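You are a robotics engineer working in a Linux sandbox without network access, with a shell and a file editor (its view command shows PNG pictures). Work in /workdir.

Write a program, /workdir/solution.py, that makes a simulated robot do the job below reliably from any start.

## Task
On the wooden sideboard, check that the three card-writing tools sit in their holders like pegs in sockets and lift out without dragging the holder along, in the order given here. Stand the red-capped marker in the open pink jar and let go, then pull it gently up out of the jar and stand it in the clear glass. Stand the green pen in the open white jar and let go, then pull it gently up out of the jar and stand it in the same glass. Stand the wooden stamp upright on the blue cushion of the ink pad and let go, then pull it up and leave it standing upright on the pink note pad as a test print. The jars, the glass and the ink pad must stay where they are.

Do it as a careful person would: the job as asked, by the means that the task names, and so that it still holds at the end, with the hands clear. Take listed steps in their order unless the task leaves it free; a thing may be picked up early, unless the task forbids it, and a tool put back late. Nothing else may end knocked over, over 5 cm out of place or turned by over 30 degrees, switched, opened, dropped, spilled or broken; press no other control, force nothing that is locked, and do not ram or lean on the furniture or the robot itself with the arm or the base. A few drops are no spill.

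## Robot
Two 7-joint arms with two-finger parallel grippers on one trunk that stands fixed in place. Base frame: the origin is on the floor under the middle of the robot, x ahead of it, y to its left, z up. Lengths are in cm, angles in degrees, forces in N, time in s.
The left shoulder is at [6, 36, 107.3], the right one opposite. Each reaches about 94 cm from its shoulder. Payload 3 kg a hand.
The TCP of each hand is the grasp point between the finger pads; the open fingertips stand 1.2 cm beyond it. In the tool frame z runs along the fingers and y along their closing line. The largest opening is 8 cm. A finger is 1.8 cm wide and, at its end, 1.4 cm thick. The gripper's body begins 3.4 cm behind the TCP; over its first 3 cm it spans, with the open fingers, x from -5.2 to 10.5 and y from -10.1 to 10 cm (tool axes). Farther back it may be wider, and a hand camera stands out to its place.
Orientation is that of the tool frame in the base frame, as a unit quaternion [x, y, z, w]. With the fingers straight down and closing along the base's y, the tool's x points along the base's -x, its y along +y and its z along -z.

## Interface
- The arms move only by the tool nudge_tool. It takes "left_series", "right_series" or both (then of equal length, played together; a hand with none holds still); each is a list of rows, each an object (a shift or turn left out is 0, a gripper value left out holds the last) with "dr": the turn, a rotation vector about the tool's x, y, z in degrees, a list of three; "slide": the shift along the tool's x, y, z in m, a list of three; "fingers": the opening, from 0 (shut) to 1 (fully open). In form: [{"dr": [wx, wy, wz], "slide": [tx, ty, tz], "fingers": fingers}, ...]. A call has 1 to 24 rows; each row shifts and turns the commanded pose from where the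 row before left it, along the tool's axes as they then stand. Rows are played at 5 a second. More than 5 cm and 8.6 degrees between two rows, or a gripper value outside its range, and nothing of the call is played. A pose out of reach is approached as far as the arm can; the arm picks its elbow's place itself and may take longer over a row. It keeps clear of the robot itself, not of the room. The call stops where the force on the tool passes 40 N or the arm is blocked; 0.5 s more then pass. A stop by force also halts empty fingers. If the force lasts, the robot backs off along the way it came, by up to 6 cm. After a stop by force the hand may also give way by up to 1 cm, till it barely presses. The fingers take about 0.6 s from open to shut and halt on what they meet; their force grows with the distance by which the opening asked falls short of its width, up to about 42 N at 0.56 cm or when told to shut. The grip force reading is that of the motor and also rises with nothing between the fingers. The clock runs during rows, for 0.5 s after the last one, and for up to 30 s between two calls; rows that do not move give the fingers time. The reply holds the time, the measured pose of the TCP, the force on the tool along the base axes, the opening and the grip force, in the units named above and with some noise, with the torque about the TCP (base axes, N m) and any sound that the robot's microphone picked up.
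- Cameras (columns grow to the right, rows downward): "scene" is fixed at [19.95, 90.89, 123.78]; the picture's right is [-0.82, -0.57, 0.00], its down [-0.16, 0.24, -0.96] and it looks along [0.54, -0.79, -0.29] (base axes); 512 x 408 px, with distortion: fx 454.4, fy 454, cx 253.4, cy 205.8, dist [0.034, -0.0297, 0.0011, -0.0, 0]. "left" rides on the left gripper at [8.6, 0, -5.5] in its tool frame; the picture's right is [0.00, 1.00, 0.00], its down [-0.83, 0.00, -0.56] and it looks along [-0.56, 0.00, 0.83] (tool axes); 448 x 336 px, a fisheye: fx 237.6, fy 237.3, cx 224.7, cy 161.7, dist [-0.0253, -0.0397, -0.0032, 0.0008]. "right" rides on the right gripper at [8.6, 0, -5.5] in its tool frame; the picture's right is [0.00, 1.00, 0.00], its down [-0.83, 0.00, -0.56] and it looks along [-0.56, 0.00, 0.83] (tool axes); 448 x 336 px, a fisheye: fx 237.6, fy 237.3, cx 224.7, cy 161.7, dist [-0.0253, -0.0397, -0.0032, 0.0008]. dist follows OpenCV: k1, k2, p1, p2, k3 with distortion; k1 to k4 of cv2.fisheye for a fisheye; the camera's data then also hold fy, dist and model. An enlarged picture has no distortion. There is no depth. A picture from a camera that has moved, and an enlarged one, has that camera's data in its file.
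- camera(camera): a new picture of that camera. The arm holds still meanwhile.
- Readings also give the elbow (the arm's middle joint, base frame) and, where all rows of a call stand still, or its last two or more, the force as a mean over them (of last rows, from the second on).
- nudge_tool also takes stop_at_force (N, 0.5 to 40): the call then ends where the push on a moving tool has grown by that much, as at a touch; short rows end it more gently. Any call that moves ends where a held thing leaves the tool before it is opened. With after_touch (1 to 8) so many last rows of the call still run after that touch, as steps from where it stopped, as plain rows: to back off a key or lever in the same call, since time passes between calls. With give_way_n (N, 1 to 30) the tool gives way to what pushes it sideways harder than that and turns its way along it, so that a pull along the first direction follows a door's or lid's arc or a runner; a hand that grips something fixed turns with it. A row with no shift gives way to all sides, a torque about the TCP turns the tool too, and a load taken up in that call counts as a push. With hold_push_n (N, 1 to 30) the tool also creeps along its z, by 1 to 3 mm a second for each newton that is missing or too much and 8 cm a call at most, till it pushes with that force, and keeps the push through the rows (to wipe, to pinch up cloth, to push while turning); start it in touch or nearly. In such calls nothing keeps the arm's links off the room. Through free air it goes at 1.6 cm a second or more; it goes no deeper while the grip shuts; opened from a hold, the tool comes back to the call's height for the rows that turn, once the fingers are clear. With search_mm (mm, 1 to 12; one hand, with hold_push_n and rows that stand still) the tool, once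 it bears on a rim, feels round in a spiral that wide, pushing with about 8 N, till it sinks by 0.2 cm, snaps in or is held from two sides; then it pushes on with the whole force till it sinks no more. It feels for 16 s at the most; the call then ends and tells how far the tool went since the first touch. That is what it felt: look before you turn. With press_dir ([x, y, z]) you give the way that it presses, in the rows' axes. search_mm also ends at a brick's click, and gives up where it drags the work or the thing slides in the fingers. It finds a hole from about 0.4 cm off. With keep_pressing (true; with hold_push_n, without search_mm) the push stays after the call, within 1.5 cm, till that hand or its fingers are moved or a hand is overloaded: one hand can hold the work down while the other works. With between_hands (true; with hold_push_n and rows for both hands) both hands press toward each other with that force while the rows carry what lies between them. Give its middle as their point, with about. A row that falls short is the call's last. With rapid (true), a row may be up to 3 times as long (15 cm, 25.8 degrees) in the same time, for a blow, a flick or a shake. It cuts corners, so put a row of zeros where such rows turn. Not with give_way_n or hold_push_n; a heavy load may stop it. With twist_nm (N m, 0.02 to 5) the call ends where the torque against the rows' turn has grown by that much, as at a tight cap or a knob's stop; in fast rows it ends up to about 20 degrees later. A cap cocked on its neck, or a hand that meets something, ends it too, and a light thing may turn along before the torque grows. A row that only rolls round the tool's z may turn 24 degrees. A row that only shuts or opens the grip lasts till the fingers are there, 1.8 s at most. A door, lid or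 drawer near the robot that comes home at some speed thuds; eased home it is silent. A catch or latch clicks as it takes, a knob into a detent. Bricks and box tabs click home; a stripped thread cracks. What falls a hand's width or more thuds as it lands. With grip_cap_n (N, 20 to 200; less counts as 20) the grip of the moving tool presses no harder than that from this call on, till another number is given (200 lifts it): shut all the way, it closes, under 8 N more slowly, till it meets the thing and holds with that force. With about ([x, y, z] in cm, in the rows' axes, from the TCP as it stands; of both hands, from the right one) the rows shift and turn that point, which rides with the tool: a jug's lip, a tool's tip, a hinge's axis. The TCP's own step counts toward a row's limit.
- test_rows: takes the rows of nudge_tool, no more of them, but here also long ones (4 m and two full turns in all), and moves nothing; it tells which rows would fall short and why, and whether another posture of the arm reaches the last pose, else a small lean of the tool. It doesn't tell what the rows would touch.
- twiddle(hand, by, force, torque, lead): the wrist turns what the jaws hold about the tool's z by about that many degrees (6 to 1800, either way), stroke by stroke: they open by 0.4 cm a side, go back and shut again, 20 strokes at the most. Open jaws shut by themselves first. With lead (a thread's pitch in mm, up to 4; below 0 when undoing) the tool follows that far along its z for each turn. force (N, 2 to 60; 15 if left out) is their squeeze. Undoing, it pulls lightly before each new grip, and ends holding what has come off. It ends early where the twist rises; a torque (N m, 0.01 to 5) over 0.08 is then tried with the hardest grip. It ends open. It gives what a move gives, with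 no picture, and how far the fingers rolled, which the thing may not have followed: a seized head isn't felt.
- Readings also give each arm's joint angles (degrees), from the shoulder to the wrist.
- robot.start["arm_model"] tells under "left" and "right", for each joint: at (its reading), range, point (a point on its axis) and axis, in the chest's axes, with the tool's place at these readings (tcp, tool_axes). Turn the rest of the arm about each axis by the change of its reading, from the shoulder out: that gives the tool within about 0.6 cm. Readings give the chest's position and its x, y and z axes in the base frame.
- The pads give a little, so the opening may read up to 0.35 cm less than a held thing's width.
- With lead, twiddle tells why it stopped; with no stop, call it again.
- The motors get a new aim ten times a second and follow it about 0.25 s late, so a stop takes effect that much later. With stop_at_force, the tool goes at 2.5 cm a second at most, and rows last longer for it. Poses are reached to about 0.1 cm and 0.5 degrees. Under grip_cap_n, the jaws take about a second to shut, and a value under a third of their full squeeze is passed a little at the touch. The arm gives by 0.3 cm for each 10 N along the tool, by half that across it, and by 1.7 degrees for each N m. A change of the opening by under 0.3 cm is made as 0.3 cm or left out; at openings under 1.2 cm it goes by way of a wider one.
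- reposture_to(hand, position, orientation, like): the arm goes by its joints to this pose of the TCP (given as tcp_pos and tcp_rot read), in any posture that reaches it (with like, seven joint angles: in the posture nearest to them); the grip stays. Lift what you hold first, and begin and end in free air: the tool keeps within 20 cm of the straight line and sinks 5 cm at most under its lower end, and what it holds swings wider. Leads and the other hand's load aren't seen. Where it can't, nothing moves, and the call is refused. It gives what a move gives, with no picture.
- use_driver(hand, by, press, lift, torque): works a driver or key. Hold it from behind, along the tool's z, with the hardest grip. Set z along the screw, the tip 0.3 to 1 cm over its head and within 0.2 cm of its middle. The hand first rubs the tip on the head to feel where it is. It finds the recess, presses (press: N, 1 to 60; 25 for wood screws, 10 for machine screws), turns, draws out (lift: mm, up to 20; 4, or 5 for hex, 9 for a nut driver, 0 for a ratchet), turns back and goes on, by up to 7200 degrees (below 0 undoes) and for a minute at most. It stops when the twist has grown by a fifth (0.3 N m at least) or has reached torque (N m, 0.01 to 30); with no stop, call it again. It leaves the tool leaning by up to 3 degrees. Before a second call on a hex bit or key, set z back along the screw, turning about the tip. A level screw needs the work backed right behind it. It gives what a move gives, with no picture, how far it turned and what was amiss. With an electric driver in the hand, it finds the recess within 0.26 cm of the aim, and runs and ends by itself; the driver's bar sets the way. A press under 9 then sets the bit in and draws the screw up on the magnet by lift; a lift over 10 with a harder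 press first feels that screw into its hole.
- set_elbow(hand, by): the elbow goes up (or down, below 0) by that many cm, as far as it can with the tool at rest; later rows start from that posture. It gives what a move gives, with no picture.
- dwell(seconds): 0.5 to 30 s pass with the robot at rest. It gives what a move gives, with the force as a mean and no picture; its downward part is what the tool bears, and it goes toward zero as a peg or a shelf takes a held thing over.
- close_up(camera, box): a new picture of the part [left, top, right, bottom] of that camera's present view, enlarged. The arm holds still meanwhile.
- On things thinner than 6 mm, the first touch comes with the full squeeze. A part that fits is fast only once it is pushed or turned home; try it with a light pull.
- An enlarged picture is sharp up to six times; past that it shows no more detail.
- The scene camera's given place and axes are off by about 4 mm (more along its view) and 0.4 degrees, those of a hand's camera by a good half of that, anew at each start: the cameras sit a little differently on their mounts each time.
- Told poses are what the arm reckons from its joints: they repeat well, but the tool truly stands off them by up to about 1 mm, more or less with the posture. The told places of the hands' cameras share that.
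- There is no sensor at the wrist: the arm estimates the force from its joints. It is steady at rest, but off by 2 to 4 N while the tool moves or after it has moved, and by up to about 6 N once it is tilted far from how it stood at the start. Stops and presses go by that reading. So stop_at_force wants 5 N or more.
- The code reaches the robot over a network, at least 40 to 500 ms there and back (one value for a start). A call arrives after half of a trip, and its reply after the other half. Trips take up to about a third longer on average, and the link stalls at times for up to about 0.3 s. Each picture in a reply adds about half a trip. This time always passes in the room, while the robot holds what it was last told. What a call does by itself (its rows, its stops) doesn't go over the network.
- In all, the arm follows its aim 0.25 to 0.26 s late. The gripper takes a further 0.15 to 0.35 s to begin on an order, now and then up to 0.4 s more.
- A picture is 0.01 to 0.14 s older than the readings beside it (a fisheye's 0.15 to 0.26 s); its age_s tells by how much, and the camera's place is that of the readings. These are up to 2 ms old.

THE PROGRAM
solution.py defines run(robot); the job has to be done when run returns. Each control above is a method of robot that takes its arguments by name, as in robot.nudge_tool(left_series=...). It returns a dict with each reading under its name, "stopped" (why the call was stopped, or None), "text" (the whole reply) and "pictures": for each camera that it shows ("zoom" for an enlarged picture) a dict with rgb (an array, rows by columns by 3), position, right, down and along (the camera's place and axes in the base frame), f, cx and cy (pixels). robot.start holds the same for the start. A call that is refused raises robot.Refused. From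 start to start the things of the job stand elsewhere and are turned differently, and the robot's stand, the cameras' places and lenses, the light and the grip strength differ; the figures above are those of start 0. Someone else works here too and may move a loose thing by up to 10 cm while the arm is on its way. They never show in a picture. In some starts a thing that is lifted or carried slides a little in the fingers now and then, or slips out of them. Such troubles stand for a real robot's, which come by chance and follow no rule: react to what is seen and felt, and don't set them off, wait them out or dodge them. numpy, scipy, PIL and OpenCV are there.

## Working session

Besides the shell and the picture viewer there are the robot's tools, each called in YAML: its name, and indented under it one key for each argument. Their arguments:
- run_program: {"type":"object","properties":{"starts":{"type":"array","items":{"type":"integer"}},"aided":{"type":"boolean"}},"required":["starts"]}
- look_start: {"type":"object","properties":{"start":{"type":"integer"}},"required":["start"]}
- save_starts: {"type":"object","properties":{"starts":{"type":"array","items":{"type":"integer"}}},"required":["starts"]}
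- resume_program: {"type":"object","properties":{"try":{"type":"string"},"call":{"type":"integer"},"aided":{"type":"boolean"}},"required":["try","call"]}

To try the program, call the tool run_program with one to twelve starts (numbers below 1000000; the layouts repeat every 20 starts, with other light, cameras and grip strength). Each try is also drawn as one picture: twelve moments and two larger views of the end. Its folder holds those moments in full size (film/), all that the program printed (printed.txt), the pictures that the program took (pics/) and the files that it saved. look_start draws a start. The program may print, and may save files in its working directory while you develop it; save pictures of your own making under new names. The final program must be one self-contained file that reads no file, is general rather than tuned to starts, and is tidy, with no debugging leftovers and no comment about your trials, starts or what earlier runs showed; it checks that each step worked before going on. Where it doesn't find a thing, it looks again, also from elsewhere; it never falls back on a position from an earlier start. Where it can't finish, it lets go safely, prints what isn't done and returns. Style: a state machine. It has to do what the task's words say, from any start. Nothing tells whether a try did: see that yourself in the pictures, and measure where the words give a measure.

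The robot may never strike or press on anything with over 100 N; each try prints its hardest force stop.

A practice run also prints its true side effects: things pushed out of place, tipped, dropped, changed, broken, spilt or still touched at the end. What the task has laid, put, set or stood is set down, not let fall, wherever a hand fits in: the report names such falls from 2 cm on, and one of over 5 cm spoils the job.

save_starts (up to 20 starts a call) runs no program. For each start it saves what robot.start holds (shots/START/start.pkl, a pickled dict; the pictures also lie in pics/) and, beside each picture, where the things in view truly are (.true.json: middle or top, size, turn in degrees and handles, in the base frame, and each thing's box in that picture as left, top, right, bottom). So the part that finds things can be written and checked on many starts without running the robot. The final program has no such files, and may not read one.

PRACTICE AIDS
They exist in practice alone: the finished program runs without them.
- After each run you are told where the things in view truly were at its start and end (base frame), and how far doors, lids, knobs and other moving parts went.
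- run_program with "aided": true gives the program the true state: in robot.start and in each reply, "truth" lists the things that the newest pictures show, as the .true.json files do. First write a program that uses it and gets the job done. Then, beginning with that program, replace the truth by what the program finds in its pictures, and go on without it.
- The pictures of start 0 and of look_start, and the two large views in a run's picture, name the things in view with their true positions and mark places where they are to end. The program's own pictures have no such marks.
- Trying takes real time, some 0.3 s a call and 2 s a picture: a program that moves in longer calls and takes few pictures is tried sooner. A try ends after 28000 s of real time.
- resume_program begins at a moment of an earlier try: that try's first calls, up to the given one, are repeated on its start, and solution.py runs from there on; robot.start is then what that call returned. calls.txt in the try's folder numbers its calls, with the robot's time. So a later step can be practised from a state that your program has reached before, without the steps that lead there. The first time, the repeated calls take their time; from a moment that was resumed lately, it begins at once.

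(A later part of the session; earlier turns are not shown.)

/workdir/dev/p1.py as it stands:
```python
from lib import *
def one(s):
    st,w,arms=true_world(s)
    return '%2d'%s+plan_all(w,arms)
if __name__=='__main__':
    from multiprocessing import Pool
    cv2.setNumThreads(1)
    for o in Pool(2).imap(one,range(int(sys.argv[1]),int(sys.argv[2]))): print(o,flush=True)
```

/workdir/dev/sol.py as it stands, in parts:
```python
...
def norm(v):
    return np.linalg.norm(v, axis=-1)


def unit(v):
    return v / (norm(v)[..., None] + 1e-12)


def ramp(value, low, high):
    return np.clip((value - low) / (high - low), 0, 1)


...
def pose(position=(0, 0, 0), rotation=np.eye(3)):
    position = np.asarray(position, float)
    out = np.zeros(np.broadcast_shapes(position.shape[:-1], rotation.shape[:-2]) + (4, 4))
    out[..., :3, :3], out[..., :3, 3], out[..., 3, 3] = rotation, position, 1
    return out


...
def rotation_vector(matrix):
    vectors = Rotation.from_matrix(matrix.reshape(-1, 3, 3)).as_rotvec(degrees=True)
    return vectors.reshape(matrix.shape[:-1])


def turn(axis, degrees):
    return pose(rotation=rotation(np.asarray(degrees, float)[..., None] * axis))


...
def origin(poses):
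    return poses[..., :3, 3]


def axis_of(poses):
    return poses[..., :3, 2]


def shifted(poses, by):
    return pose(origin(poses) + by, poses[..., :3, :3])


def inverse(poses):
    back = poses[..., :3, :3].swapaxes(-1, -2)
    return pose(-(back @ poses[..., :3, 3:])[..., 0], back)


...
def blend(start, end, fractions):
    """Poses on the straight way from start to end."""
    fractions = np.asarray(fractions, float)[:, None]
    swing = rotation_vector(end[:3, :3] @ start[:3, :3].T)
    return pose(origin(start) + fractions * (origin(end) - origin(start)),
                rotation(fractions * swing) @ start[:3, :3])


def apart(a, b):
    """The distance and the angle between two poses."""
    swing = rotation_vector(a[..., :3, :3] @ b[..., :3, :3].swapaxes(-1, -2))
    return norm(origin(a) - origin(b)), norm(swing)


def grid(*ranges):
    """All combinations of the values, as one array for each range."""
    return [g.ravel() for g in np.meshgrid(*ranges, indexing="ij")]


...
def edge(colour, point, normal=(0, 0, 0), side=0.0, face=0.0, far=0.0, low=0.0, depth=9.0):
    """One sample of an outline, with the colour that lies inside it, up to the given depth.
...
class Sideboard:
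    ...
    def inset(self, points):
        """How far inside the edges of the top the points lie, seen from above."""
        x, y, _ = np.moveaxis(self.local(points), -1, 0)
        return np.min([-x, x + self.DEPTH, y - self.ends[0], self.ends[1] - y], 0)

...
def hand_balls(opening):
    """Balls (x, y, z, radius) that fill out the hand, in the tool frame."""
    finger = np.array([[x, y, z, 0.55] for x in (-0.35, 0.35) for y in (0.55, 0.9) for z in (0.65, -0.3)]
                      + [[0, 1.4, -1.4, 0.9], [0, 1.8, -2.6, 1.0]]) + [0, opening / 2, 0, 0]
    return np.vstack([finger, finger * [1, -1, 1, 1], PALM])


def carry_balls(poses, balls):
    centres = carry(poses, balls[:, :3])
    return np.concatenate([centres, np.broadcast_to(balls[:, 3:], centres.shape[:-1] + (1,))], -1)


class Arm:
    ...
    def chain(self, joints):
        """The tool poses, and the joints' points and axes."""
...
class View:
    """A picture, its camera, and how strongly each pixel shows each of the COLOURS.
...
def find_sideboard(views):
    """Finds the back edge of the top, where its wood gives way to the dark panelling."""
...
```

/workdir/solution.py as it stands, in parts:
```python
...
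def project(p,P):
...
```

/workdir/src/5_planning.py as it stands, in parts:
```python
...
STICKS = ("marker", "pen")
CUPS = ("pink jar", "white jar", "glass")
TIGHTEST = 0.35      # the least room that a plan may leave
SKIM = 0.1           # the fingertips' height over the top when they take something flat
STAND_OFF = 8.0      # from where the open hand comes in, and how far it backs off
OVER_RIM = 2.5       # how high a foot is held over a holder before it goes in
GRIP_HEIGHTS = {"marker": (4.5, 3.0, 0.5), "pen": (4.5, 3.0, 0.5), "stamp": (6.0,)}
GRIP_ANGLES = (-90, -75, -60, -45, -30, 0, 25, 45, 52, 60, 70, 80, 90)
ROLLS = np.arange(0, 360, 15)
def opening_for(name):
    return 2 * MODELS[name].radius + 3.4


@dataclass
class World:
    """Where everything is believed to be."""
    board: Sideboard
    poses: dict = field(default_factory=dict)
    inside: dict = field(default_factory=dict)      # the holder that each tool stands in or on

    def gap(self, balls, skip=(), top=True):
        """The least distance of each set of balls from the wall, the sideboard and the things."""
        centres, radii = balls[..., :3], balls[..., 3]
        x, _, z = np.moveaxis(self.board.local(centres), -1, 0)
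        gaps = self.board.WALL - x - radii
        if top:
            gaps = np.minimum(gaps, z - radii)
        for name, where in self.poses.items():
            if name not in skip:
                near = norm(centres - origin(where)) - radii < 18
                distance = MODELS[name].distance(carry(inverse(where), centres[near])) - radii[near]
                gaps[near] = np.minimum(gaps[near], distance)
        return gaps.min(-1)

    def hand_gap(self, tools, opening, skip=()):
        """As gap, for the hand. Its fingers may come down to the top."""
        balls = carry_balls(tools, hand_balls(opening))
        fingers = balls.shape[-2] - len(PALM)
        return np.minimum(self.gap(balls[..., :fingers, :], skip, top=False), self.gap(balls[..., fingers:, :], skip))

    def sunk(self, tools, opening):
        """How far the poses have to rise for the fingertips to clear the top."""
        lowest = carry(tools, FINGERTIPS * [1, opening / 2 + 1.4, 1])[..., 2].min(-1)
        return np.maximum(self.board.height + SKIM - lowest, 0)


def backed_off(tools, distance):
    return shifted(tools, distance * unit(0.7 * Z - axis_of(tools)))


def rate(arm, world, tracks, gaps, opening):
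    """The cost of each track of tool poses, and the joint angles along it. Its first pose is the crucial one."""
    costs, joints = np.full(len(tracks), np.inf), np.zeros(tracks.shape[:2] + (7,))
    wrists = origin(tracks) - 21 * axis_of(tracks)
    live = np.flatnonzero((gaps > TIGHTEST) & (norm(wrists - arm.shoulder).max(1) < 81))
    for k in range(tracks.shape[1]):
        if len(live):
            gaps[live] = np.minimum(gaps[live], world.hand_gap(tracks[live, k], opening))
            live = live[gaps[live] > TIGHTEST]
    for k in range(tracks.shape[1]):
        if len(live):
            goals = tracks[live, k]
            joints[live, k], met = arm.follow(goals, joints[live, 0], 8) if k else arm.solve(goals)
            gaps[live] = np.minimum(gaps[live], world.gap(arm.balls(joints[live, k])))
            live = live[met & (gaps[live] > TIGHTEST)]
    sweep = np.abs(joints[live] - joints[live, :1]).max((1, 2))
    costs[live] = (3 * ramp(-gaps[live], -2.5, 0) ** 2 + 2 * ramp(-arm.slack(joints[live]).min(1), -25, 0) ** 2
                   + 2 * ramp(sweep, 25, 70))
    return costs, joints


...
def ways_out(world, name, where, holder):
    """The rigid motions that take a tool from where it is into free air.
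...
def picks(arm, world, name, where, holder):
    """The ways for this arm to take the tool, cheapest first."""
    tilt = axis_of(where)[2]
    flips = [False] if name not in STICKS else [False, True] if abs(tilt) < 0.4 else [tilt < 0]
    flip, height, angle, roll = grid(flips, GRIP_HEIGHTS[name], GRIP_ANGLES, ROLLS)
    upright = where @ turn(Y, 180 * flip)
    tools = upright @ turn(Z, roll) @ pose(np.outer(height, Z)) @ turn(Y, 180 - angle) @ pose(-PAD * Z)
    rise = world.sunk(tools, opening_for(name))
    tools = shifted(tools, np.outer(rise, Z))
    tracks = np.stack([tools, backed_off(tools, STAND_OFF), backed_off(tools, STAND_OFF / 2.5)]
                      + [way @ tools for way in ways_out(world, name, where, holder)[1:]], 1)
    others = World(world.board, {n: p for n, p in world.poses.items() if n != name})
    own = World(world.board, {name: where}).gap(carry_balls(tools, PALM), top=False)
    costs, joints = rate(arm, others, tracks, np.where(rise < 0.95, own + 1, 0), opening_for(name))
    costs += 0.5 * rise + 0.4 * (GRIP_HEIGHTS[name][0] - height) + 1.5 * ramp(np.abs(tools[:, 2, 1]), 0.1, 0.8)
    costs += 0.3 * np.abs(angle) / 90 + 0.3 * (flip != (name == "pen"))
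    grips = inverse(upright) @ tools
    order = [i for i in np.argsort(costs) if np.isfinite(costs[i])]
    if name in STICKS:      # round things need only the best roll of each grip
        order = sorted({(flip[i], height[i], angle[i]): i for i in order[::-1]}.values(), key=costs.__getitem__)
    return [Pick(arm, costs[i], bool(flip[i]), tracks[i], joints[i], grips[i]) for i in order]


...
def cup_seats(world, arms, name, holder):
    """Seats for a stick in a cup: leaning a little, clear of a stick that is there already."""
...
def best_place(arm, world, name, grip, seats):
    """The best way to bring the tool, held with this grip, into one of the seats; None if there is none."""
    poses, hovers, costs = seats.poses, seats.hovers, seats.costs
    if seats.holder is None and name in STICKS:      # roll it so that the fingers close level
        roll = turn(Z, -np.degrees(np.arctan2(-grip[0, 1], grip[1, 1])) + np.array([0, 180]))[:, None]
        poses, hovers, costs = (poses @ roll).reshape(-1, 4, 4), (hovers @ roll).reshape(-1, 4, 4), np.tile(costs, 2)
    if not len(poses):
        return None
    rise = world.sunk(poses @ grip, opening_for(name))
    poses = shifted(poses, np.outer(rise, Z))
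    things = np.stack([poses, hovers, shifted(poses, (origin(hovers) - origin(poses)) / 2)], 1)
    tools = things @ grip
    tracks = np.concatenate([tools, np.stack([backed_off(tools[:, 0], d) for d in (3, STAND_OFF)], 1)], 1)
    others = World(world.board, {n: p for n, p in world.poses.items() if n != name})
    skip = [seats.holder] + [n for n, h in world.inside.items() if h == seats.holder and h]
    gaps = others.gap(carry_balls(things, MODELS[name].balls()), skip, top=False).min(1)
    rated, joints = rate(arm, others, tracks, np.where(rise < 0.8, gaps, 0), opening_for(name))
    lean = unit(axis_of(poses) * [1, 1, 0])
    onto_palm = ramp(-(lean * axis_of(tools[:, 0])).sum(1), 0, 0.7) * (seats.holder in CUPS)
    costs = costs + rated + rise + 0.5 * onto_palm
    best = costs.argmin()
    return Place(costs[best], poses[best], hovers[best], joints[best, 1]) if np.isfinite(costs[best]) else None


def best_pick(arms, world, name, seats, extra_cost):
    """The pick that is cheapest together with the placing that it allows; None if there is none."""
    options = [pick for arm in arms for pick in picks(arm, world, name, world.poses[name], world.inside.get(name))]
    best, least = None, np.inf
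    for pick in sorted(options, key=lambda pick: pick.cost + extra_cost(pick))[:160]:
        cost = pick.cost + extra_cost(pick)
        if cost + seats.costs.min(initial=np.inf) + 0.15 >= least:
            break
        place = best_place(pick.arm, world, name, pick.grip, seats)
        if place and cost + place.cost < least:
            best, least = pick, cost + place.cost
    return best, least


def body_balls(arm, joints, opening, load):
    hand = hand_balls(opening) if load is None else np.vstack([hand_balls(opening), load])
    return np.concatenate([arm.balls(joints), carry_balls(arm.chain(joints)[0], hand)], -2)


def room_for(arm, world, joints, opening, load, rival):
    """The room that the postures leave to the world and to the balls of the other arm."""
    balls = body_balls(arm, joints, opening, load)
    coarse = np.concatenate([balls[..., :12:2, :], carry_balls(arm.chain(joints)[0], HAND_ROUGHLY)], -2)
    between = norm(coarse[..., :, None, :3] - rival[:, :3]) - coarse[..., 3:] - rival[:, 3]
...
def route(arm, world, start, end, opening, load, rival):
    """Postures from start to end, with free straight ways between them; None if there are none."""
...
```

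```bash
cd /workdir && python3 - <<'E'
s=open('src/5_planning.py').read()
a=s.index('def backed_off'); b=s.index('def rate(')
s=s[:a]+'''def eased(arm, tools, height):
    """The poses moved away from a shoulder that they are too near to, as they rise by this height."""
    outward = (origin(tools) - arm.shoulder) * [1, 1, 0]
    return shifted(tools, unit(outward) * ramp(-norm(outward), -44, -30)[..., None] * max(height - 2.5, 0))


def backed_off(arm, tools, distance):
    return eased(arm, shifted(tools, distance * unit(0.7 * Z - axis_of(tools))), distance)


'''+s[b:]
s=s.replace("world.gap(arm.balls(joints[live, k])))","world.gap(arm.balls(joints[live, k])) - ARM_MARGIN)")
s=s.replace("SKIM = 0.1 ","ARM_MARGIN = 1.5     # more room for the arm's links, since it picks its elbow's place itself\nSKIM = 0.1 ")
s=s.replace("backed_off(tools[:, 0], d)","backed_off(arm, tools[:, 0], d)")
a=s.index('@dataclass\nclass Pick'); b=s.index('@dataclass\nclass Seats')
s=s[:a]+'''@dataclass
class Pick:
    arm: Arm
    cost: float
    opening: float
    flipped: bool           # a stick is to stand on its z end
    track: np.ndarray       # the hand at the grip, at the stand-off, nearly there, and on its way out
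    joints: np.ndarray
    grip: np.ndarray        # the hand in the frame of the tool as that is to stand


def picks(arm, world, name, aside=0.0, askew=0.0, play=PLAY):
    """The ways for this arm to take the tool.

    Where a lying stick is hemmed in, the hand may come down aside of it or askew: the fingers draw it in line.
    """
    where, holder = world.poses[name], world.inside.get(name)
    slope = axis_of(where)[2]
    lying = abs(slope) < 0.1
    flips = [False] if name not in STICKS else [False, True] if abs(slope) < 0.4 else [slope < 0]
    heights = GRIP_HEIGHTS[name] if lying else GRIP_HEIGHTS[name][:2]
    flip, height, angle, roll = grid(flips, heights, GRIP_ANGLES, ROLLS[::6] if lying else ROLLS)
    upright = where @ turn(Y, 180 * flip)
    pinch = origin(upright) + height[:, None] * axis_of(upright)
    upright = pose(pinch + aside * np.cross(Z, axis_of(where))) @ turn(Z, askew) @ pose(-pinch) @ upright
    opening = min(8.0, 2 * (MODELS[name].radius + abs(aside) + play))
    tools = upright @ turn(Z, roll) @ pose(np.outer(height, Z)) @ turn(Y, 180 - angle) @ pose(-PAD * Z)
    rise = world.sunk(tools, opening)
    tools = shifted(tools, np.outer(rise, Z))
    way_out = [way @ tools if holder in CUPS else eased(arm, way @ tools, way[2, 3])
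               for way in ways_out(world, name, where, holder)]
    tracks = np.stack([tools, backed_off(arm, tools, STAND_OFF), backed_off(arm, tools, 2.5)] + way_out, 1)
    others = world.without(name)
    gaps = World(world.board, {name: where}).gap(carry_balls(tools, PALM), top=False) + 1
    if aside or askew:
        gaps = np.minimum(gaps, 3 * others.gap(carry_balls(upright, MODELS[name].balls()), top=False))
        gaps[world.board.inset(origin(upright)) < 2] = 0
    costs, joints = rate(arm, others, tracks, np.where(rise < 0.95, gaps, 0), opening)
    costs += 0.5 * np.abs(heights[0] - height) + 1.5 * ramp(np.abs(tools[:, 2, 1]), 0.1, 0.8)
    costs += 0.3 * np.abs(angle) / 90 + 0.8 * ramp(np.abs(angle), 60, 90) + 0.3 * rise
    costs += 0.3 * (flip != (name == "pen")) + 0.6 * abs(aside) + abs(askew) / 14 + (PLAY - play)
    grips = inverse(upright) @ tools
    order = [i for i in np.argsort(-costs) if np.isfinite(costs[i])]
    if name in STICKS:      # a round thing needs only the best roll of each grip
        order = {(flip[i], height[i], angle[i]): i for i in order}.values()
    return [Pick(arm, costs[i], opening, bool(flip[i]), tracks[i], joints[i], grips[i]) for i in order]


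'''+s[b:]
s=s.replace('GRIP_HEIGHTS = {"marker": (4.5, 3.0, 0.5), "pen": (4.5, 3.0, 0.5), "stamp": (6.0,)}','PLAY = 1.6           # between a tool and each open finger\nGRIP_HEIGHTS = {"marker": (4.5, 3.3, 5.5, 2.0, 0.5), "pen": (4.5, 3.3, 5.2, 2.0, 0.5), "stamp": (6.0,)}')
s=s.replace("return 2 * MODELS[name].radius + 3.4","return 2 * (MODELS[name].radius + PLAY)")
s=s.replace('''    def gap(self, balls, skip=(), top=True):''','''    def without(self, name):
        return World(self.board, {n: p for n, p in self.poses.items() if n != name})

    def gap(self, balls, skip=(), top=True):''')
s=s.replace("    others = World(world.board, {n: p for n, p in world.poses.items() if n != name})\n    skip","    others = world.without(name)\n    skip")
a=s.index('def best_pick'); b=s.index('def body_balls')
s=s[:a]+'''def best_pick(arms, world, name, seats, extra_cost):
    """The pick that is cheapest together with the placing that it allows, and that cost."""
    best, least, placings = None, np.inf, {}
    manners = [[(0, 0, PLAY)]]
    if name in STICKS and abs(axis_of(world.poses[name])[2]) < 0.1:
        manners.append(list(itertools.product((-2, -1, 0, 1, 2), (-24, -12, 0, 12, 24), (0.9,))))
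    for manner in manners:
        if least < 3:
            break
        options = [pick for arm in arms for way in manner for pick in picks(arm, world, name, *way)]
        for pick in sorted(options, key=lambda pick: pick.cost + extra_cost(pick))[:250]:
            cost = pick.cost + extra_cost(pick)
            if cost + seats.costs.min(initial=np.inf) + 0.15 >= least:
                break
            key = pick.arm.name, (pick.grip.round(1) + 0.0).tobytes()
            if key not in placings:
                placings[key] = best_place(pick.arm, world, name, pick.grip, seats)
            if placings[key] and cost + placings[key].cost < least:
                best, least = pick, cost + placings[key].cost
    return best, least


'''+s[b:]
open('src/5_planning.py','w').write(s)
E
cat > src/6_rig.py <<'E'
# --------------------------------------------------------------------------------- the robot

class Setback(Exception):
    """A move didn't go as planned."""


class Rig:
    """Moves the arms and takes pictures, and keeps the latest readings."""

    def __init__(self, robot):
        self.robot = robot
        self.readings = dict(robot.start)
        self.arms = [Arm(name, robot.start) for name in ("left", "right")]

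    def call(self, control, **arguments):
        try:
            reply = getattr(self.robot, control)(**arguments)
        except self.robot.Refused as refusal:
            raise Setback(f"{control} was refused: {refusal}") from refusal
        self.readings.update(reply)
        return reply

    def tool(self, arm):
        turned = Rotation.from_quat(self.readings[f"{arm.name}_tcp_rot"]).as_matrix()
        return pose(self.readings[f"{arm.name}_tcp_pos"], turned)

    def joints(self, arm):
        return np.array(self.readings[f"{arm.name}_joint angles"], float)

    def opening(self, arm):
        return self.readings[f"{arm.name}_grip_width"]

    def other(self, arm):
        return self.arms[arm is self.arms[0]]

    def balls(self, arm):
        return np.vstack([arm.balls(self.joints(arm)), carry_balls(self.tool(arm), hand_balls(self.opening(arm)))])

    def rival(self, arm):
        """Balls that roughly fill out the other arm."""
        other = self.other(arm)
        return np.vstack([other.balls(self.joints(other)), carry_balls(self.tool(other), HAND_ROUGHLY)])

    def view(self, picture):
        return View(picture, np.vstack([self.balls(arm) for arm in self.arms]))

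    def photo(self, camera):
        return self.view(self.call("camera", camera=camera)["pictures"][camera])

    def close_up(self, camera, wide, centre, radius):
        """An enlarged picture of the ball with this centre and radius, or the wide one if it lies off its edge."""
        column, row = wide.project(centre)
        half = wide.picture["f"] * radius / norm(centre - wide.eye)
        box = np.clip([column - half, row - half, column + half, row + half], 0, [wide.columns, wide.rows] * 2)
        if min(box[2:] - box[:2]) < max(half, 12):
            return wide
        return self.view(self.call("close_up", camera=camera, box=[int(b) for b in box])["pictures"]["zoom"])

    def glide(self, arm, goals, pace=1.5, guard=None):
        """Moves the hand along straight lines, by pace in each row. Returns why it stopped short, or None."""
        poses = [self.tool(arm)]
        for goal in goals:
            distance, angle = apart(poses[-1], goal)
            count = int(np.ceil(max(distance / pace, angle / min(6, 4 * pace), 0.5)))
            poses += list(blend(poses[-1], goal, np.arange(1, count + 1) / count))
        steps = inverse(np.array(poses[:-1])) @ np.array(poses[1:])
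        rows = [{"slide": (origin(step) / 100).tolist(), "dr": rotation_vector(step[:3, :3]).tolist()} for step in steps]
        for first in range(0, len(rows), 24):
            options = {f"{arm.name}_series": rows[first:first + 24], **({"stop_at_force": guard} if guard else {})}
            stopped = self.call("nudge_tool", **options)["stopped"]
            if stopped:
                return stopped
        return None

    def reach(self, arm, goals, pace=1.5, guard=None):
        """As glide, but the hand has to arrive."""
        stopped = self.glide(arm, goals, pace, guard)
        if not stopped and apart(self.tool(arm), goals[-1])[0] > 0.2:
            stopped = self.glide(arm, goals[-1:], pace, guard)
        distance, angle = apart(self.tool(arm), goals[-1])
        if stopped or distance > 0.5 or angle > 2.5:
            raise Setback(f"the {arm.name} hand ended {distance:.1f} cm and {angle:.0f} degrees short ({stopped})")

    def swing(self, arm, postures):
        """Moves the arm by its joints through the postures."""
        for goal in postures:
            start = self.joints(arm)
            count = int(np.ceil((np.abs(goal - start) / [50, 40, 50, 50, 60, 60, 110]).max()))
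            for joints in np.linspace(start, goal, count + 1)[1:]:
                tool = arm.chain(joints)[0]
                stopped = self.call("reposture_to", hand=arm.name, position=origin(tool).tolist(), like=joints.tolist(),
                                    orientation=Rotation.from_matrix(tool[:3, :3]).as_quat().tolist())["stopped"]
                if stopped:
                    raise Setback(f"the {arm.name} arm was stopped on its way ({stopped})")

    def set_fingers(self, arm, opening, rows=4):
        self.call("nudge_tool", **{f"{arm.name}_series": [{"fingers": min(1.0, opening / 8)}] * rows})

    def wait(self, seconds):
        self.call("dwell", seconds=seconds)


E
cat > dev/exp1.py <<'E'

NAMES={'marker pen':'marker','pen':'pen','empty salts jar':'pink jar','empty lotion jar':'white jar','water glass':'glass','rubber stamp':'stamp','sticky notes':'note pad','ink pad':'ink pad'}
def run(robot):
    import pickle
    rig=Rig(robot); st=robot.start; T={}
    for t in st['truth']:
        if t['name'] in NAMES and (t['name']!='ink pad' or 'top' in t): T[NAMES[t['name']]]=t
    b=find_sideboard([rig.view(p) for p in st['pictures'].values()])
    def tp(n,t):
        c=np.array(t.get('centre',t.get('top')),float); c[2]=82
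        return pose(c)@turn(Z,t['yaw'])@MODELS[n].resting
    w=World(b,{n:tp(n,T[n]) for n in MODELS})
    arm=rig.arms[0]; pics=[]
    def tr(n,tag):
        r=rig.readings
        t=[t for t in r['truth'] if NAMES.get(t['name'])==n]
        print(tag,r['clock'],r['left_tcp_pos'],'w',r['left_grip_width'],r['left_gripper_force'],'F',r['left_wrist_force'],[{k:v for k,v in x.items() if k not in('name','size')} for x in t])
    def snap(tag):
        v=rig.photo('left'); pics.append((tag,v.picture,dict(rig.readings)))
    def goto(q,load):
        path=route(arm,w.without(name) if load is not None else w,rig.joints(arm),q,rig.opening(arm),load,rig.rival(arm))
        rig.swing(arm,path); print('  swing',len(path),'dq',(rig.joints(arm)-q).round(1),'fk err',np.round(apart(arm.chain(rig.joints(arm))[0],rig.tool(arm)),2))
    o=rig.arms[1]; q=rig.joints(o); q[0]-=60; rig.swing(o,[q])
    global GRIP_ANGLES
    for name,holder,ang in (('marker','pink jar',52),('pen','white jar',45)):
        GRIP_ANGLES=(ang,)
        seats=cup_seats(w,[arm],name,holder); p,c=best_pick([arm],w,name,seats,lambda p:0)
        print(name,c,p.flipped,p.joints.round())
        rig.set_fingers(arm,p.opening); goto(p.joints[1],None); snap('standoff')
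        rig.reach(arm,[p.track[1],p.track[2],shifted(p.track[0],0.6*Z)]); tr(name,'above'); print((rig.joints(arm)-p.joints[0]).round(1))
        print(rig.glide(arm,[shifted(p.track[0],-0.5*Z)],0.1,5)); tr(name,'touch'); print('  planned',origin(p.track[0]).round(2), rig.readings['text'][:200])
        rig.wait(0.5); tr(name,'dwell')
        rig.reach(arm,[p.track[0]],0.3); tr(name,'at')
        rig.set_fingers(arm,0,6); snap('closed'); tr(name,'closed')
        rig.reach(arm,list(p.track[3:]),1.0); snap('lifted'); tr(name,'lifted')
        pl=best_place(arm,w,name,p.grip,seats)
        goto(pl.joints,carry_balls(inverse(p.grip),MODELS[name].balls()))
        rig.reach(arm,[pl.hover@p.grip]); snap('hover'); tr(name,'hover'); print('  expected',origin(pl.hover).round(1),axis_of(pl.hover).round(2))
        sv=rig.photo('scene'); rig.close_up('scene',sv,origin(pl.hover),25)
        print(rig.glide(arm,[shifted(pl.seat,1.0*axis_of(pl.seat))@p.grip],0.4,6)); tr(name,'in')
        print(rig.glide(arm,[shifted(pl.seat,-1.0*axis_of(pl.seat))@p.grip],0.1,5)); tr(name,'floor'); print('  planned',origin(pl.seat@p.grip).round(2))
        rig.reach(arm,[shifted(rig.tool(arm),0.2*Z)],0.3); tr(name,'eased')
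        rig.set_fingers(arm,opening_for(name),8); snap('open'); tr(name,'open')
        t=rig.tool(arm); rig.reach(arm,[backed_off(arm,t,3),backed_off(arm,t,8)],0.8); snap('back'); tr(name,'back'); tr(holder,'jar')
        w.poses[name]=pl.seat; w.inside[name]=holder
        rig.close_up('scene',sv,origin(pl.seat),12)
    pickle.dump(pics,open('pics.pkl','wb'))
E
cd dev && export OMP_NUM_THREADS=1 && python3 p1.py 10 11 && python3 p1.py 19 20 && cat ../src/*.py exp1.py > ../solution.py
```

```text
10 |l s5.7 b52 2.0+0.0 0s |l s4.8 b0 0.0+0.3 1s |l s4.6 b60 0.6+0.0 0s |l s4.8 b25 0.6+0.0 0s |l s6.3 b0 0.0+0.0 0s |l s6.3 b25 0.1+0.0 1s
19 |l s5.7 b52 1.9+0.0 0s |l s4.8 b-30 0.1+0.2 0s |l s4.6 b80 1.3+0.0 0s |l s4.8 b25 0.4+0.0 0s |r s6.3 b0 0.0+0.0 0s |r s6.3 b0 0.0+0.0 0s
```

run_program:
  starts: [0]
  aided: true

```text
start 0: the program ran to its end; ended at 90 s after 57 calls; force stops 0; side effects: none; picture: runs/006_start0/film.png
truly, at the start (base frame, cm): marker pen middle [56.0, 34.7, 82.9], turned 101.0 degrees; empty salts jar middle [88.8, 19.4, 85.4], turned 93.0 degrees; water glass middle [92.8, 32.9, 86.6], turned -20.0 degrees; pen middle [67.7, 31.7, 82.5], turned 33.0 degrees; empty lotion jar middle [80.1, 50.7, 85.4], turned 22.0 degrees; rubber stamp middle [64.1, 16.4, 85.8], turned -149.0 degrees; ink pad top [75.1, -4.9, 83.4], turned -18.0 degrees; sticky notes middle [61.6, 3.8, 82.5], turned 100.0 degrees; ink pad middle [76.2, -1.5, 82.8], turned -18.0 degrees
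truly, at the end (base frame, cm): marker pen middle [87.4, 19.4, 89.1], turned 171.0 degrees; empty salts jar middle [88.8, 19.4, 85.4], turned 93.0 degrees; water glass middle [92.8, 32.9, 86.6], turned -20.0 degrees; pen middle [81.4, 50.5, 88.4], turned 174.0 degrees; empty lotion jar middle [80.1, 50.7, 85.4], turned 22.0 degrees; rubber stamp middle [64.1, 16.4, 85.8], turned -149.0 degrees; ink pad top [75.1, -4.9, 83.4], turned -18.0 degrees; sticky notes middle [61.6, 3.8, 82.5], turned 100.0 degrees; ink pad middle [76.2, -1.5, 82.8], turned -18.0 degrees; top left sideboard drawer middle [68.3, 36.0, 64.6], slid to 0.0 (shut 0.0, open 32.8); small fabric pouch middle [74.7, -47.0, 82.1]
truly, parts that move: top left sideboard drawer slides from 0 (shut) to 328 (open) mm: 0 at the start, 0 to 0 on the way, 0 at the end; middle left sideboard drawer slides from 0 (shut) to 328 (open) mm: 0 at the start, 0 to 0 on the way, 0 at the end
0.4]
stopped in row 11 (left hand): the force on the tool changed by as much as was asked; the commanded pose now lies on the row's line, as far along as the tool got
touch 58.5 [62.66, 30.77, 83.5] w 6.82 0.0 F [1.0, 0.2, 1.7] [{'centre': [67.7, 31.7, 82.5], 'yaw': 33.0, 'tilt': 0, 'foot_top_z': [82.0, 83.0]}]
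  planned [62.66 30.81 83.58] clock: 58.5
left_tcp_pos: [62.66, 30.77, 83.5]
left_tcp_rot: [0.886, 0.262, 0.367, -0.11]
left_wrist_force: [1.0, 0.2, 1.7]
left_ft_torque: [0.08, 0.2, 0.11]
left_grip_width: 6.82
left_gripper_force: 
dwell 59.6 [62.66, 30.77, 83.5] w 6.82 0.2 F [1.0, 0.0, 1.9] [{'centre': [67.7, 31.7, 82.5], 'yaw': 33.0, 'tilt': 0, 'foot_top_z': [82.0, 83.0]}]
at 60.5 [62.62, 30.85, 83.61] w 6.82 0.0 F [1.4, 0.1, 0.5] [{'centre': [67.7, 31.7, 82.5], 'yaw': 33.0, 'tilt': 0, 'foot_top_z': [82.0, 83.0]}]
closed 63.2 [62.64, 30.82, 83.6] w 1.08 42.2 F [1.0, 0.1, 0.8] [{'centre': [66.8, 33.4, 82.5], 'yaw': 31.0, 'tilt': 178, 'foot_top_z': [82.0, 83.0]}]
lifted 66.1 [62.63, 30.9, 92.52] w 1.08 42.3 F [-0.2, 0.1, 0.2] [{'centre': [66.8, 33.5, 91.4], 'yaw': 31.0, 'tilt': 178, 'foot_top_z': [90.9, 92.0]}]
  swing 3 dq [-0.1 -0.4  0.   0.8  0.1 -0.6 -0.1] fk err [0.09 0.1 ]
hover 74.2 [82.71, 51.7, 103.06] w 1.08 42.0 F [1.2, 0.4, 0.1] [{'centre': [82.2, 50.9, 98.2], 'yaw': 176.0, 'tilt': 96, 'foot_top_z': [91.1, 105.3]}]
  expected [82.1 50.7 98.3] [ 0.23 -0.    0.97]
None
in 79.8 [81.28, 51.63, 94.81] w 1.08 42.2 F [1.0, -0.1, 0.4] [{'centre': [80.8, 50.8, 90.0], 'yaw': 176.0, 'tilt': 96, 'foot_top_z': [82.9, 97.1]}]
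stopped in row 11 (left hand): the force on the tool changed by as much as was asked; the commanded pose now lies on the row's line, as far along as the tool got
floor 82.6 [81.13, 51.65, 94.27] w 0.87 42.1 F [0.8, 0.4, 0.2] [{'centre': [80.7, 50.7, 89.5], 'yaw': 173.0, 'tilt': 100, 'foot_top_z': [82.4, 96.6]}]
  planned [81.1  51.64 93.92]
eased 83.5 [81.15, 51.67, 94.51] w 0.87 42.4 F [1.1, 0.4, -1.1] [{'centre': [80.7, 50.7, 89.7], 'yaw': 173.0, 'tilt': 100, 'foot_top_z': [82.6, 96.8]}]
open 86.2 [81.15, 51.68, 94.5] w 4.19 0.0 F [1.2, 0.4, -1.0] [{'centre': [81.4, 50.5, 88.4], 'yaw': 174.0, 'tilt': 120, 'foot_top_z': [82.1, 94.7]}]
back 89.3 [80.18, 54.7, 101.78] w 4.19 0.1 F [-0.2, -1.5, -0.7] [{'centre': [81.4, 50.5, 88.4], 'yaw': 174.0, 'tilt': 120, 'foot_top_z': [82.1, 94.7]}]
jar 89.3 [80.18, 54.7, 101.78] w 4.19 0.1 F [-0.2, -1.5, -0.7] [{'centre': [80.1, 50.7, 85.4], 'yaw': 22.0, 'tilt': 0, 'foot_top_z': [82.0, 88.9]}]
```

```bash
cd /workdir && wc -l src/*.py dev/*.py && cat src/1_geometry.py src/2_models.py
```

```text
   111 src/1_geometry.py
   154 src/2_models.py
   108 src/3_arm.py
   202 src/4_vision.py
   342 src/5_planning.py
   102 src/6_rig.py
    18 dev/base.py
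    45 dev/c1.py
    47 dev/exp1.py
    18 dev/g1.py
    22 dev/g2.py
    18 dev/g3.py
    44 dev/lib.py
    12 dev/lst.py
     7 dev/mont.py
     8 dev/p1.py
    28 dev/p2.py
  1019 dev/sol.py
    11 dev/tile.py
    11 dev/truth.py
    12 dev/v1.py
    24 dev/v2.py
  2363 total
"""Tries a marker, a pen and a stamp in their holders on a sideboard.

Each tool is set into its first holder, let go, looked at, pulled out again and left in its
second one. Things are found by fitting their outlines to the camera pictures; grips and paths
are chosen with a model of the arms and of all that stands on the sideboard.

Lengths are in cm and angles in degrees. Poses are 4 x 4 matrices in the base frame, and most
functions take whole stacks of them.
"""
import enum
import itertools
from dataclasses import dataclass, field

import cv2
import numpy as np
from scipy.spatial.transform import Rotation

# ---------------------------------------------------------------------------------- geometry

X, Y, Z = np.eye(3)


def norm(v):
    return np.linalg.norm(v, axis=-1)


def unit(v):
    return v / (norm(v)[..., None] + 1e-12)


def ramp(value, low, high):
    return np.clip((value - low) / (high - low), 0, 1)


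def compass(degrees):
    """Level unit vectors with these bearings."""
    a = np.radians(degrees)
    return np.stack([np.cos(a), np.sin(a), 0 * a], -1)


def pose(position=(0, 0, 0), rotation=np.eye(3)):
    position = np.asarray(position, float)
    out = np.zeros(np.broadcast_shapes(position.shape[:-1], rotation.shape[:-2]) + (4, 4))
    out[..., :3, :3], out[..., :3, 3], out[..., 3, 3] = rotation, position, 1
    return out


def rotation(vector):
    """Rotation matrices for rotation vectors."""
    vector = np.asarray(vector, float)
    matrices = Rotation.from_rotvec(vector.reshape(-1, 3), degrees=True).as_matrix()
    return matrices.reshape(vector.shape + (3,))


def rotation_vector(matrix):
    vectors = Rotation.from_matrix(matrix.reshape(-1, 3, 3)).as_rotvec(degrees=True)
    return vectors.reshape(matrix.shape[:-1])


def turn(axis, degrees):
    return pose(rotation=rotation(np.asarray(degrees, float)[..., None] * axis))


def aimed(position, direction):
    """Poses whose z is swung from the vertical to this direction by the shortest way."""
    direction = unit(direction)
    angle = np.degrees(np.arccos(np.clip(direction[..., 2:], -1, 1)))
    return pose(position, rotation(unit(np.cross(Z, direction) + 1e-9 * X) * angle))


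def origin(poses):
    return poses[..., :3, 3]


def axis_of(poses):
    return poses[..., :3, 2]


def shifted(poses, by):
    return pose(origin(poses) + by, poses[..., :3, :3])


def inverse(poses):
    back = poses[..., :3, :3].swapaxes(-1, -2)
    return pose(-(back @ poses[..., :3, 3:])[..., 0], back)


def carry(poses, points):
    """Points (..., m, 3) given in the frames of the poses, in the base frame."""
    return points @ poses[..., :3, :3].swapaxes(-1, -2) + poses[..., None, :3, 3]


def blend(start, end, fractions):
    """Poses on the straight way from start to end."""
    fractions = np.asarray(fractions, float)[:, None]
    swing = rotation_vector(end[:3, :3] @ start[:3, :3].T)
    return pose(origin(start) + fractions * (origin(end) - origin(start)),
                rotation(fractions * swing) @ start[:3, :3])


def apart(a, b):
    """The distance and the angle between two poses."""
    swing = rotation_vector(a[..., :3, :3] @ b[..., :3, :3].swapaxes(-1, -2))
    return norm(origin(a) - origin(b)), norm(swing)


def grid(*ranges):
    """All combinations of the values, as one array for each range."""
    return [g.ravel() for g in np.meshgrid(*ranges, indexing="ij")]


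# -------------------------------------------------------------------------------- the things

COLOURS = ("red", "white", "green", "dark", "blue", "pink", "wood", "grey", "any")


def edge(colour, point, normal=(0, 0, 0), side=0.0, face=0.0, far=0.0, low=0.0, depth=9.0):
    """One sample of an outline, with the colour that lies inside it, up to the given depth.

    The outline of a solid depends on where it is seen from. So the point is moved across the
    view by side and toward the camera by face; where its normal faces the camera it is moved
    away by far and down the axis by low, and otherwise the opposite way.
    """
    return [*point, *normal, side, face, far, low, depth, COLOURS.index(colour)]


def flanks(colour, bottom, top, radius, top_radius=None, step=0.5):
    """Both sides of a cylinder or cone about z."""
    count = max(1, round((top - bottom) / step))
    fractions = (np.arange(count) + 0.5) / count
    radii = radius + fractions * ((top_radius or radius) - radius)
    return [edge(colour, Z * (bottom + f * (top - bottom)), side=sign * r, depth=r)
            for f, r in zip(fractions, radii) for sign in (-1, 1)]


def band(colour, height, outward, radius, depth=2.0):
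    """Where a colour ends along a cylinder."""
    return [edge(colour, Z * height, Z * outward, face=radius, depth=depth)] * 3


def end_face(colour, height, outward, radius, depth=2.0):
    return [edge(colour, Z * height, Z * outward, far=radius, depth=depth)] * 3


def ring(colour, height, radius, count=36):
    return [edge(colour, radius * d + Z * height, d) for d in compass(np.arange(count) * 360 / count)]


def slab(colour, centre, half_x, half_y, half_z=0.0, step=0.8):
    """The outline of a box; with no thickness, that of its top."""
    samples = []
    for normal, reach, along, half in ((X, half_x, Y, half_y), (Y, half_y, X, half_x)):
        for offset in np.linspace(0.4 - half, half - 0.4, round(2 * half / step)):
            samples += [edge(colour, centre + sign * reach * normal + offset * along, sign * normal,
                             low=half_z, depth=reach) for sign in (-1, 1)]
    return samples


@dataclass
class Model:
    """The looks and the shape of a thing, in a frame whose z runs along its axis."""
    outline: list
    key: tuple                # a colour, and a point of the thing that has it
    cylinders: list           # radius, bottom, top
    boxes: list = ()          # centre, half sizes
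    symmetry: float = 0       # the turn after which it looks the same on the table; 0 for any
    resting: np.ndarray = field(default_factory=pose)   # its pose when it rests on the origin
    floor: float = 0.0        # holders: the height at which a tool stands in or on it,
    mouth: float = 0.0        # the inner radius at the rim
    bore: float = 0.0         # and that at the floor

    def __post_init__(self):
        self.outline = np.array(self.outline, float)

    @property
    def radius(self):
        return self.cylinders[0][0]

    @property
    def bottom(self):
        return self.cylinders[0][1]

    @property
    def top(self):
        return self.cylinders[0][2]

    def balls(self):
        """Balls (x, y, z, radius) that fill the thing out."""
        balls = [[0, 0, z, r] for r, low, high in self.cylinders
                 for z in np.linspace(low + r, high - r, 2 + int((high - low) / 1.2))]
        for centre, half in self.boxes:
            r = half[2]
            xs, ys = grid(*(np.linspace(r - h, h - r, 1 + int(h / r)) for h in half[:2]))
            balls += [[centre[0] + x, centre[1] + y, centre[2], r] for x, y in zip(xs, ys)]
        return np.array(balls, float)

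    def distance(self, points):
        """The signed distance from the thing of points in its own frame."""
        radial = np.hypot(points[..., 0], points[..., 1])
        excess = [np.stack([radial - r, np.abs(points[..., 2] - (low + high) / 2) - (high - low) / 2], -1)
                  for r, low, high in self.cylinders]
        excess += [np.abs(points - centre) - half for centre, half in self.boxes]
        return np.min([norm(np.maximum(e, 0)) + np.minimum(e.max(-1), 0) for e in excess], 0)


JAR = Model(
    ring("white", 6.9, 2.58) + ring("any", 6.9, 2.3) + flanks("white", 4.8, 6.8, 3.0, 2.58, 0.25)
    + flanks("any", 0.4, 4.8, 3.0),
    ("white", Z * 5.6), [(3.0, 0, 6.9)], floor=0.3, mouth=2.3, bore=2.7)
MODELS = {
    "marker": Model(
        flanks("red", -6.7, -6.0, 0.85) + flanks("white", -5.8, 1.7, 0.87) + flanks("red", 2.3, 6.6, 0.9)
        + end_face("red", -6.75, -1, 0.7, 0.4) + end_face("red", 6.75, 1, 0.75)
        + band("white", -5.95, -1, 0.87) + band("white", 1.87, 1, 0.87) + band("red", 2.12, -1, 0.9),
        ("red", Z * 4.4), [(0.9, -6.75, 6.75)], symmetry=360, resting=aimed(Z * 0.9, X)),
    "pen": Model(
        flanks("green", -6.0, 2.2, 0.5) + flanks("dark", 2.4, 5.4, 0.5) + flanks("any", 5.6, 6.6, 0.3, 0.15)
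        + end_face("green", -6.2, -1, 0.3) + band("green", 2.3, 1, 0.5) + band("dark", 5.5, 1, 0.4),
        ("green", Z * -3.0), [(0.5, -7.1, 7.1)], symmetry=360, resting=aimed(Z * 0.5, X)),
    "stamp": Model(
        slab("wood", Z * 1.2, 3.1, 1.45, 0.9, 0.5) + flanks("wood", 4.4, 6.0, 0.9, 1.42, 0.3)
        + flanks("wood", 6.0, 7.2, 1.42, 1.15, 0.3) + end_face("wood", 7.3, 1, 1.1),
        ("wood", Z * 6.2), [(1.42, 0, 7.7)], [(Z * 1.05, (3.1, 1.45, 1.05))], symmetry=180),
    "pink jar": JAR,
    "white jar": JAR,
    "glass": Model(
        ring("any", 9.2, 3.97) + ring("any", 9.2, 3.72) + flanks("grey", 1.2, 4.5, 3.45, 3.65, 0.25)
        + flanks("any", 4.5, 9.0, 3.75, 3.97) + end_face("grey", 1.2, -1, 3.3) * 2,
        ("grey", Z * 2.8), [(4.0, 0, 9.2)], floor=1.2, mouth=3.7, bore=3.2),
    "ink pad": Model(
        slab("blue", Z * 1.4, 4.85, 2.95) + slab("dark", (0, 7.2, 0.4), 5.3, 3.4, step=1.6),
        ("blue", Z * 1.4), [], [(Z * 0.8, (5.5, 3.6, 0.8)), (np.array([0, 7.2, 0.4]), (5.5, 3.6, 0.4))],
        symmetry=360, floor=1.4),
    "note pad": Model(
        slab("pink", Z * 1.0, 3.8, 3.8), ("pink", Z * 1.0), [], [(Z * 0.5, (3.8, 3.8, 0.5))],
        symmetry=90, floor=1.0),
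}


@dataclass
class Sideboard:
    """The top of the sideboard. Its frame lies on the back edge, with x toward the wall."""
    frame: np.ndarray
    ends: tuple = (-90.0, 90.0)      # the stretch of it that is in use
    HEIGHT = 82.0
    DEPTH = 44.4
    WALL = 2.5

    @property
    def height(self):
        return self.frame[2, 3]

    def local(self, points):
        return (points - origin(self.frame)) @ self.frame[:3, :3]

    def inset(self, points):
        """How far inside the edges of the top the points lie, seen from above."""
        x, y, _ = np.moveaxis(self.local(points), -1, 0)
        return np.min([-x, x + self.DEPTH, y - self.ends[0], self.ends[1] - y], 0)

    def spots(self, step, beyond=0.0):
        x, y = grid(np.arange(-self.DEPTH, 0, step), np.arange(self.ends[0] - beyond, self.ends[1] + beyond, step))
        return carry(self.frame, np.stack([x, y, 0 * x], -1))
```

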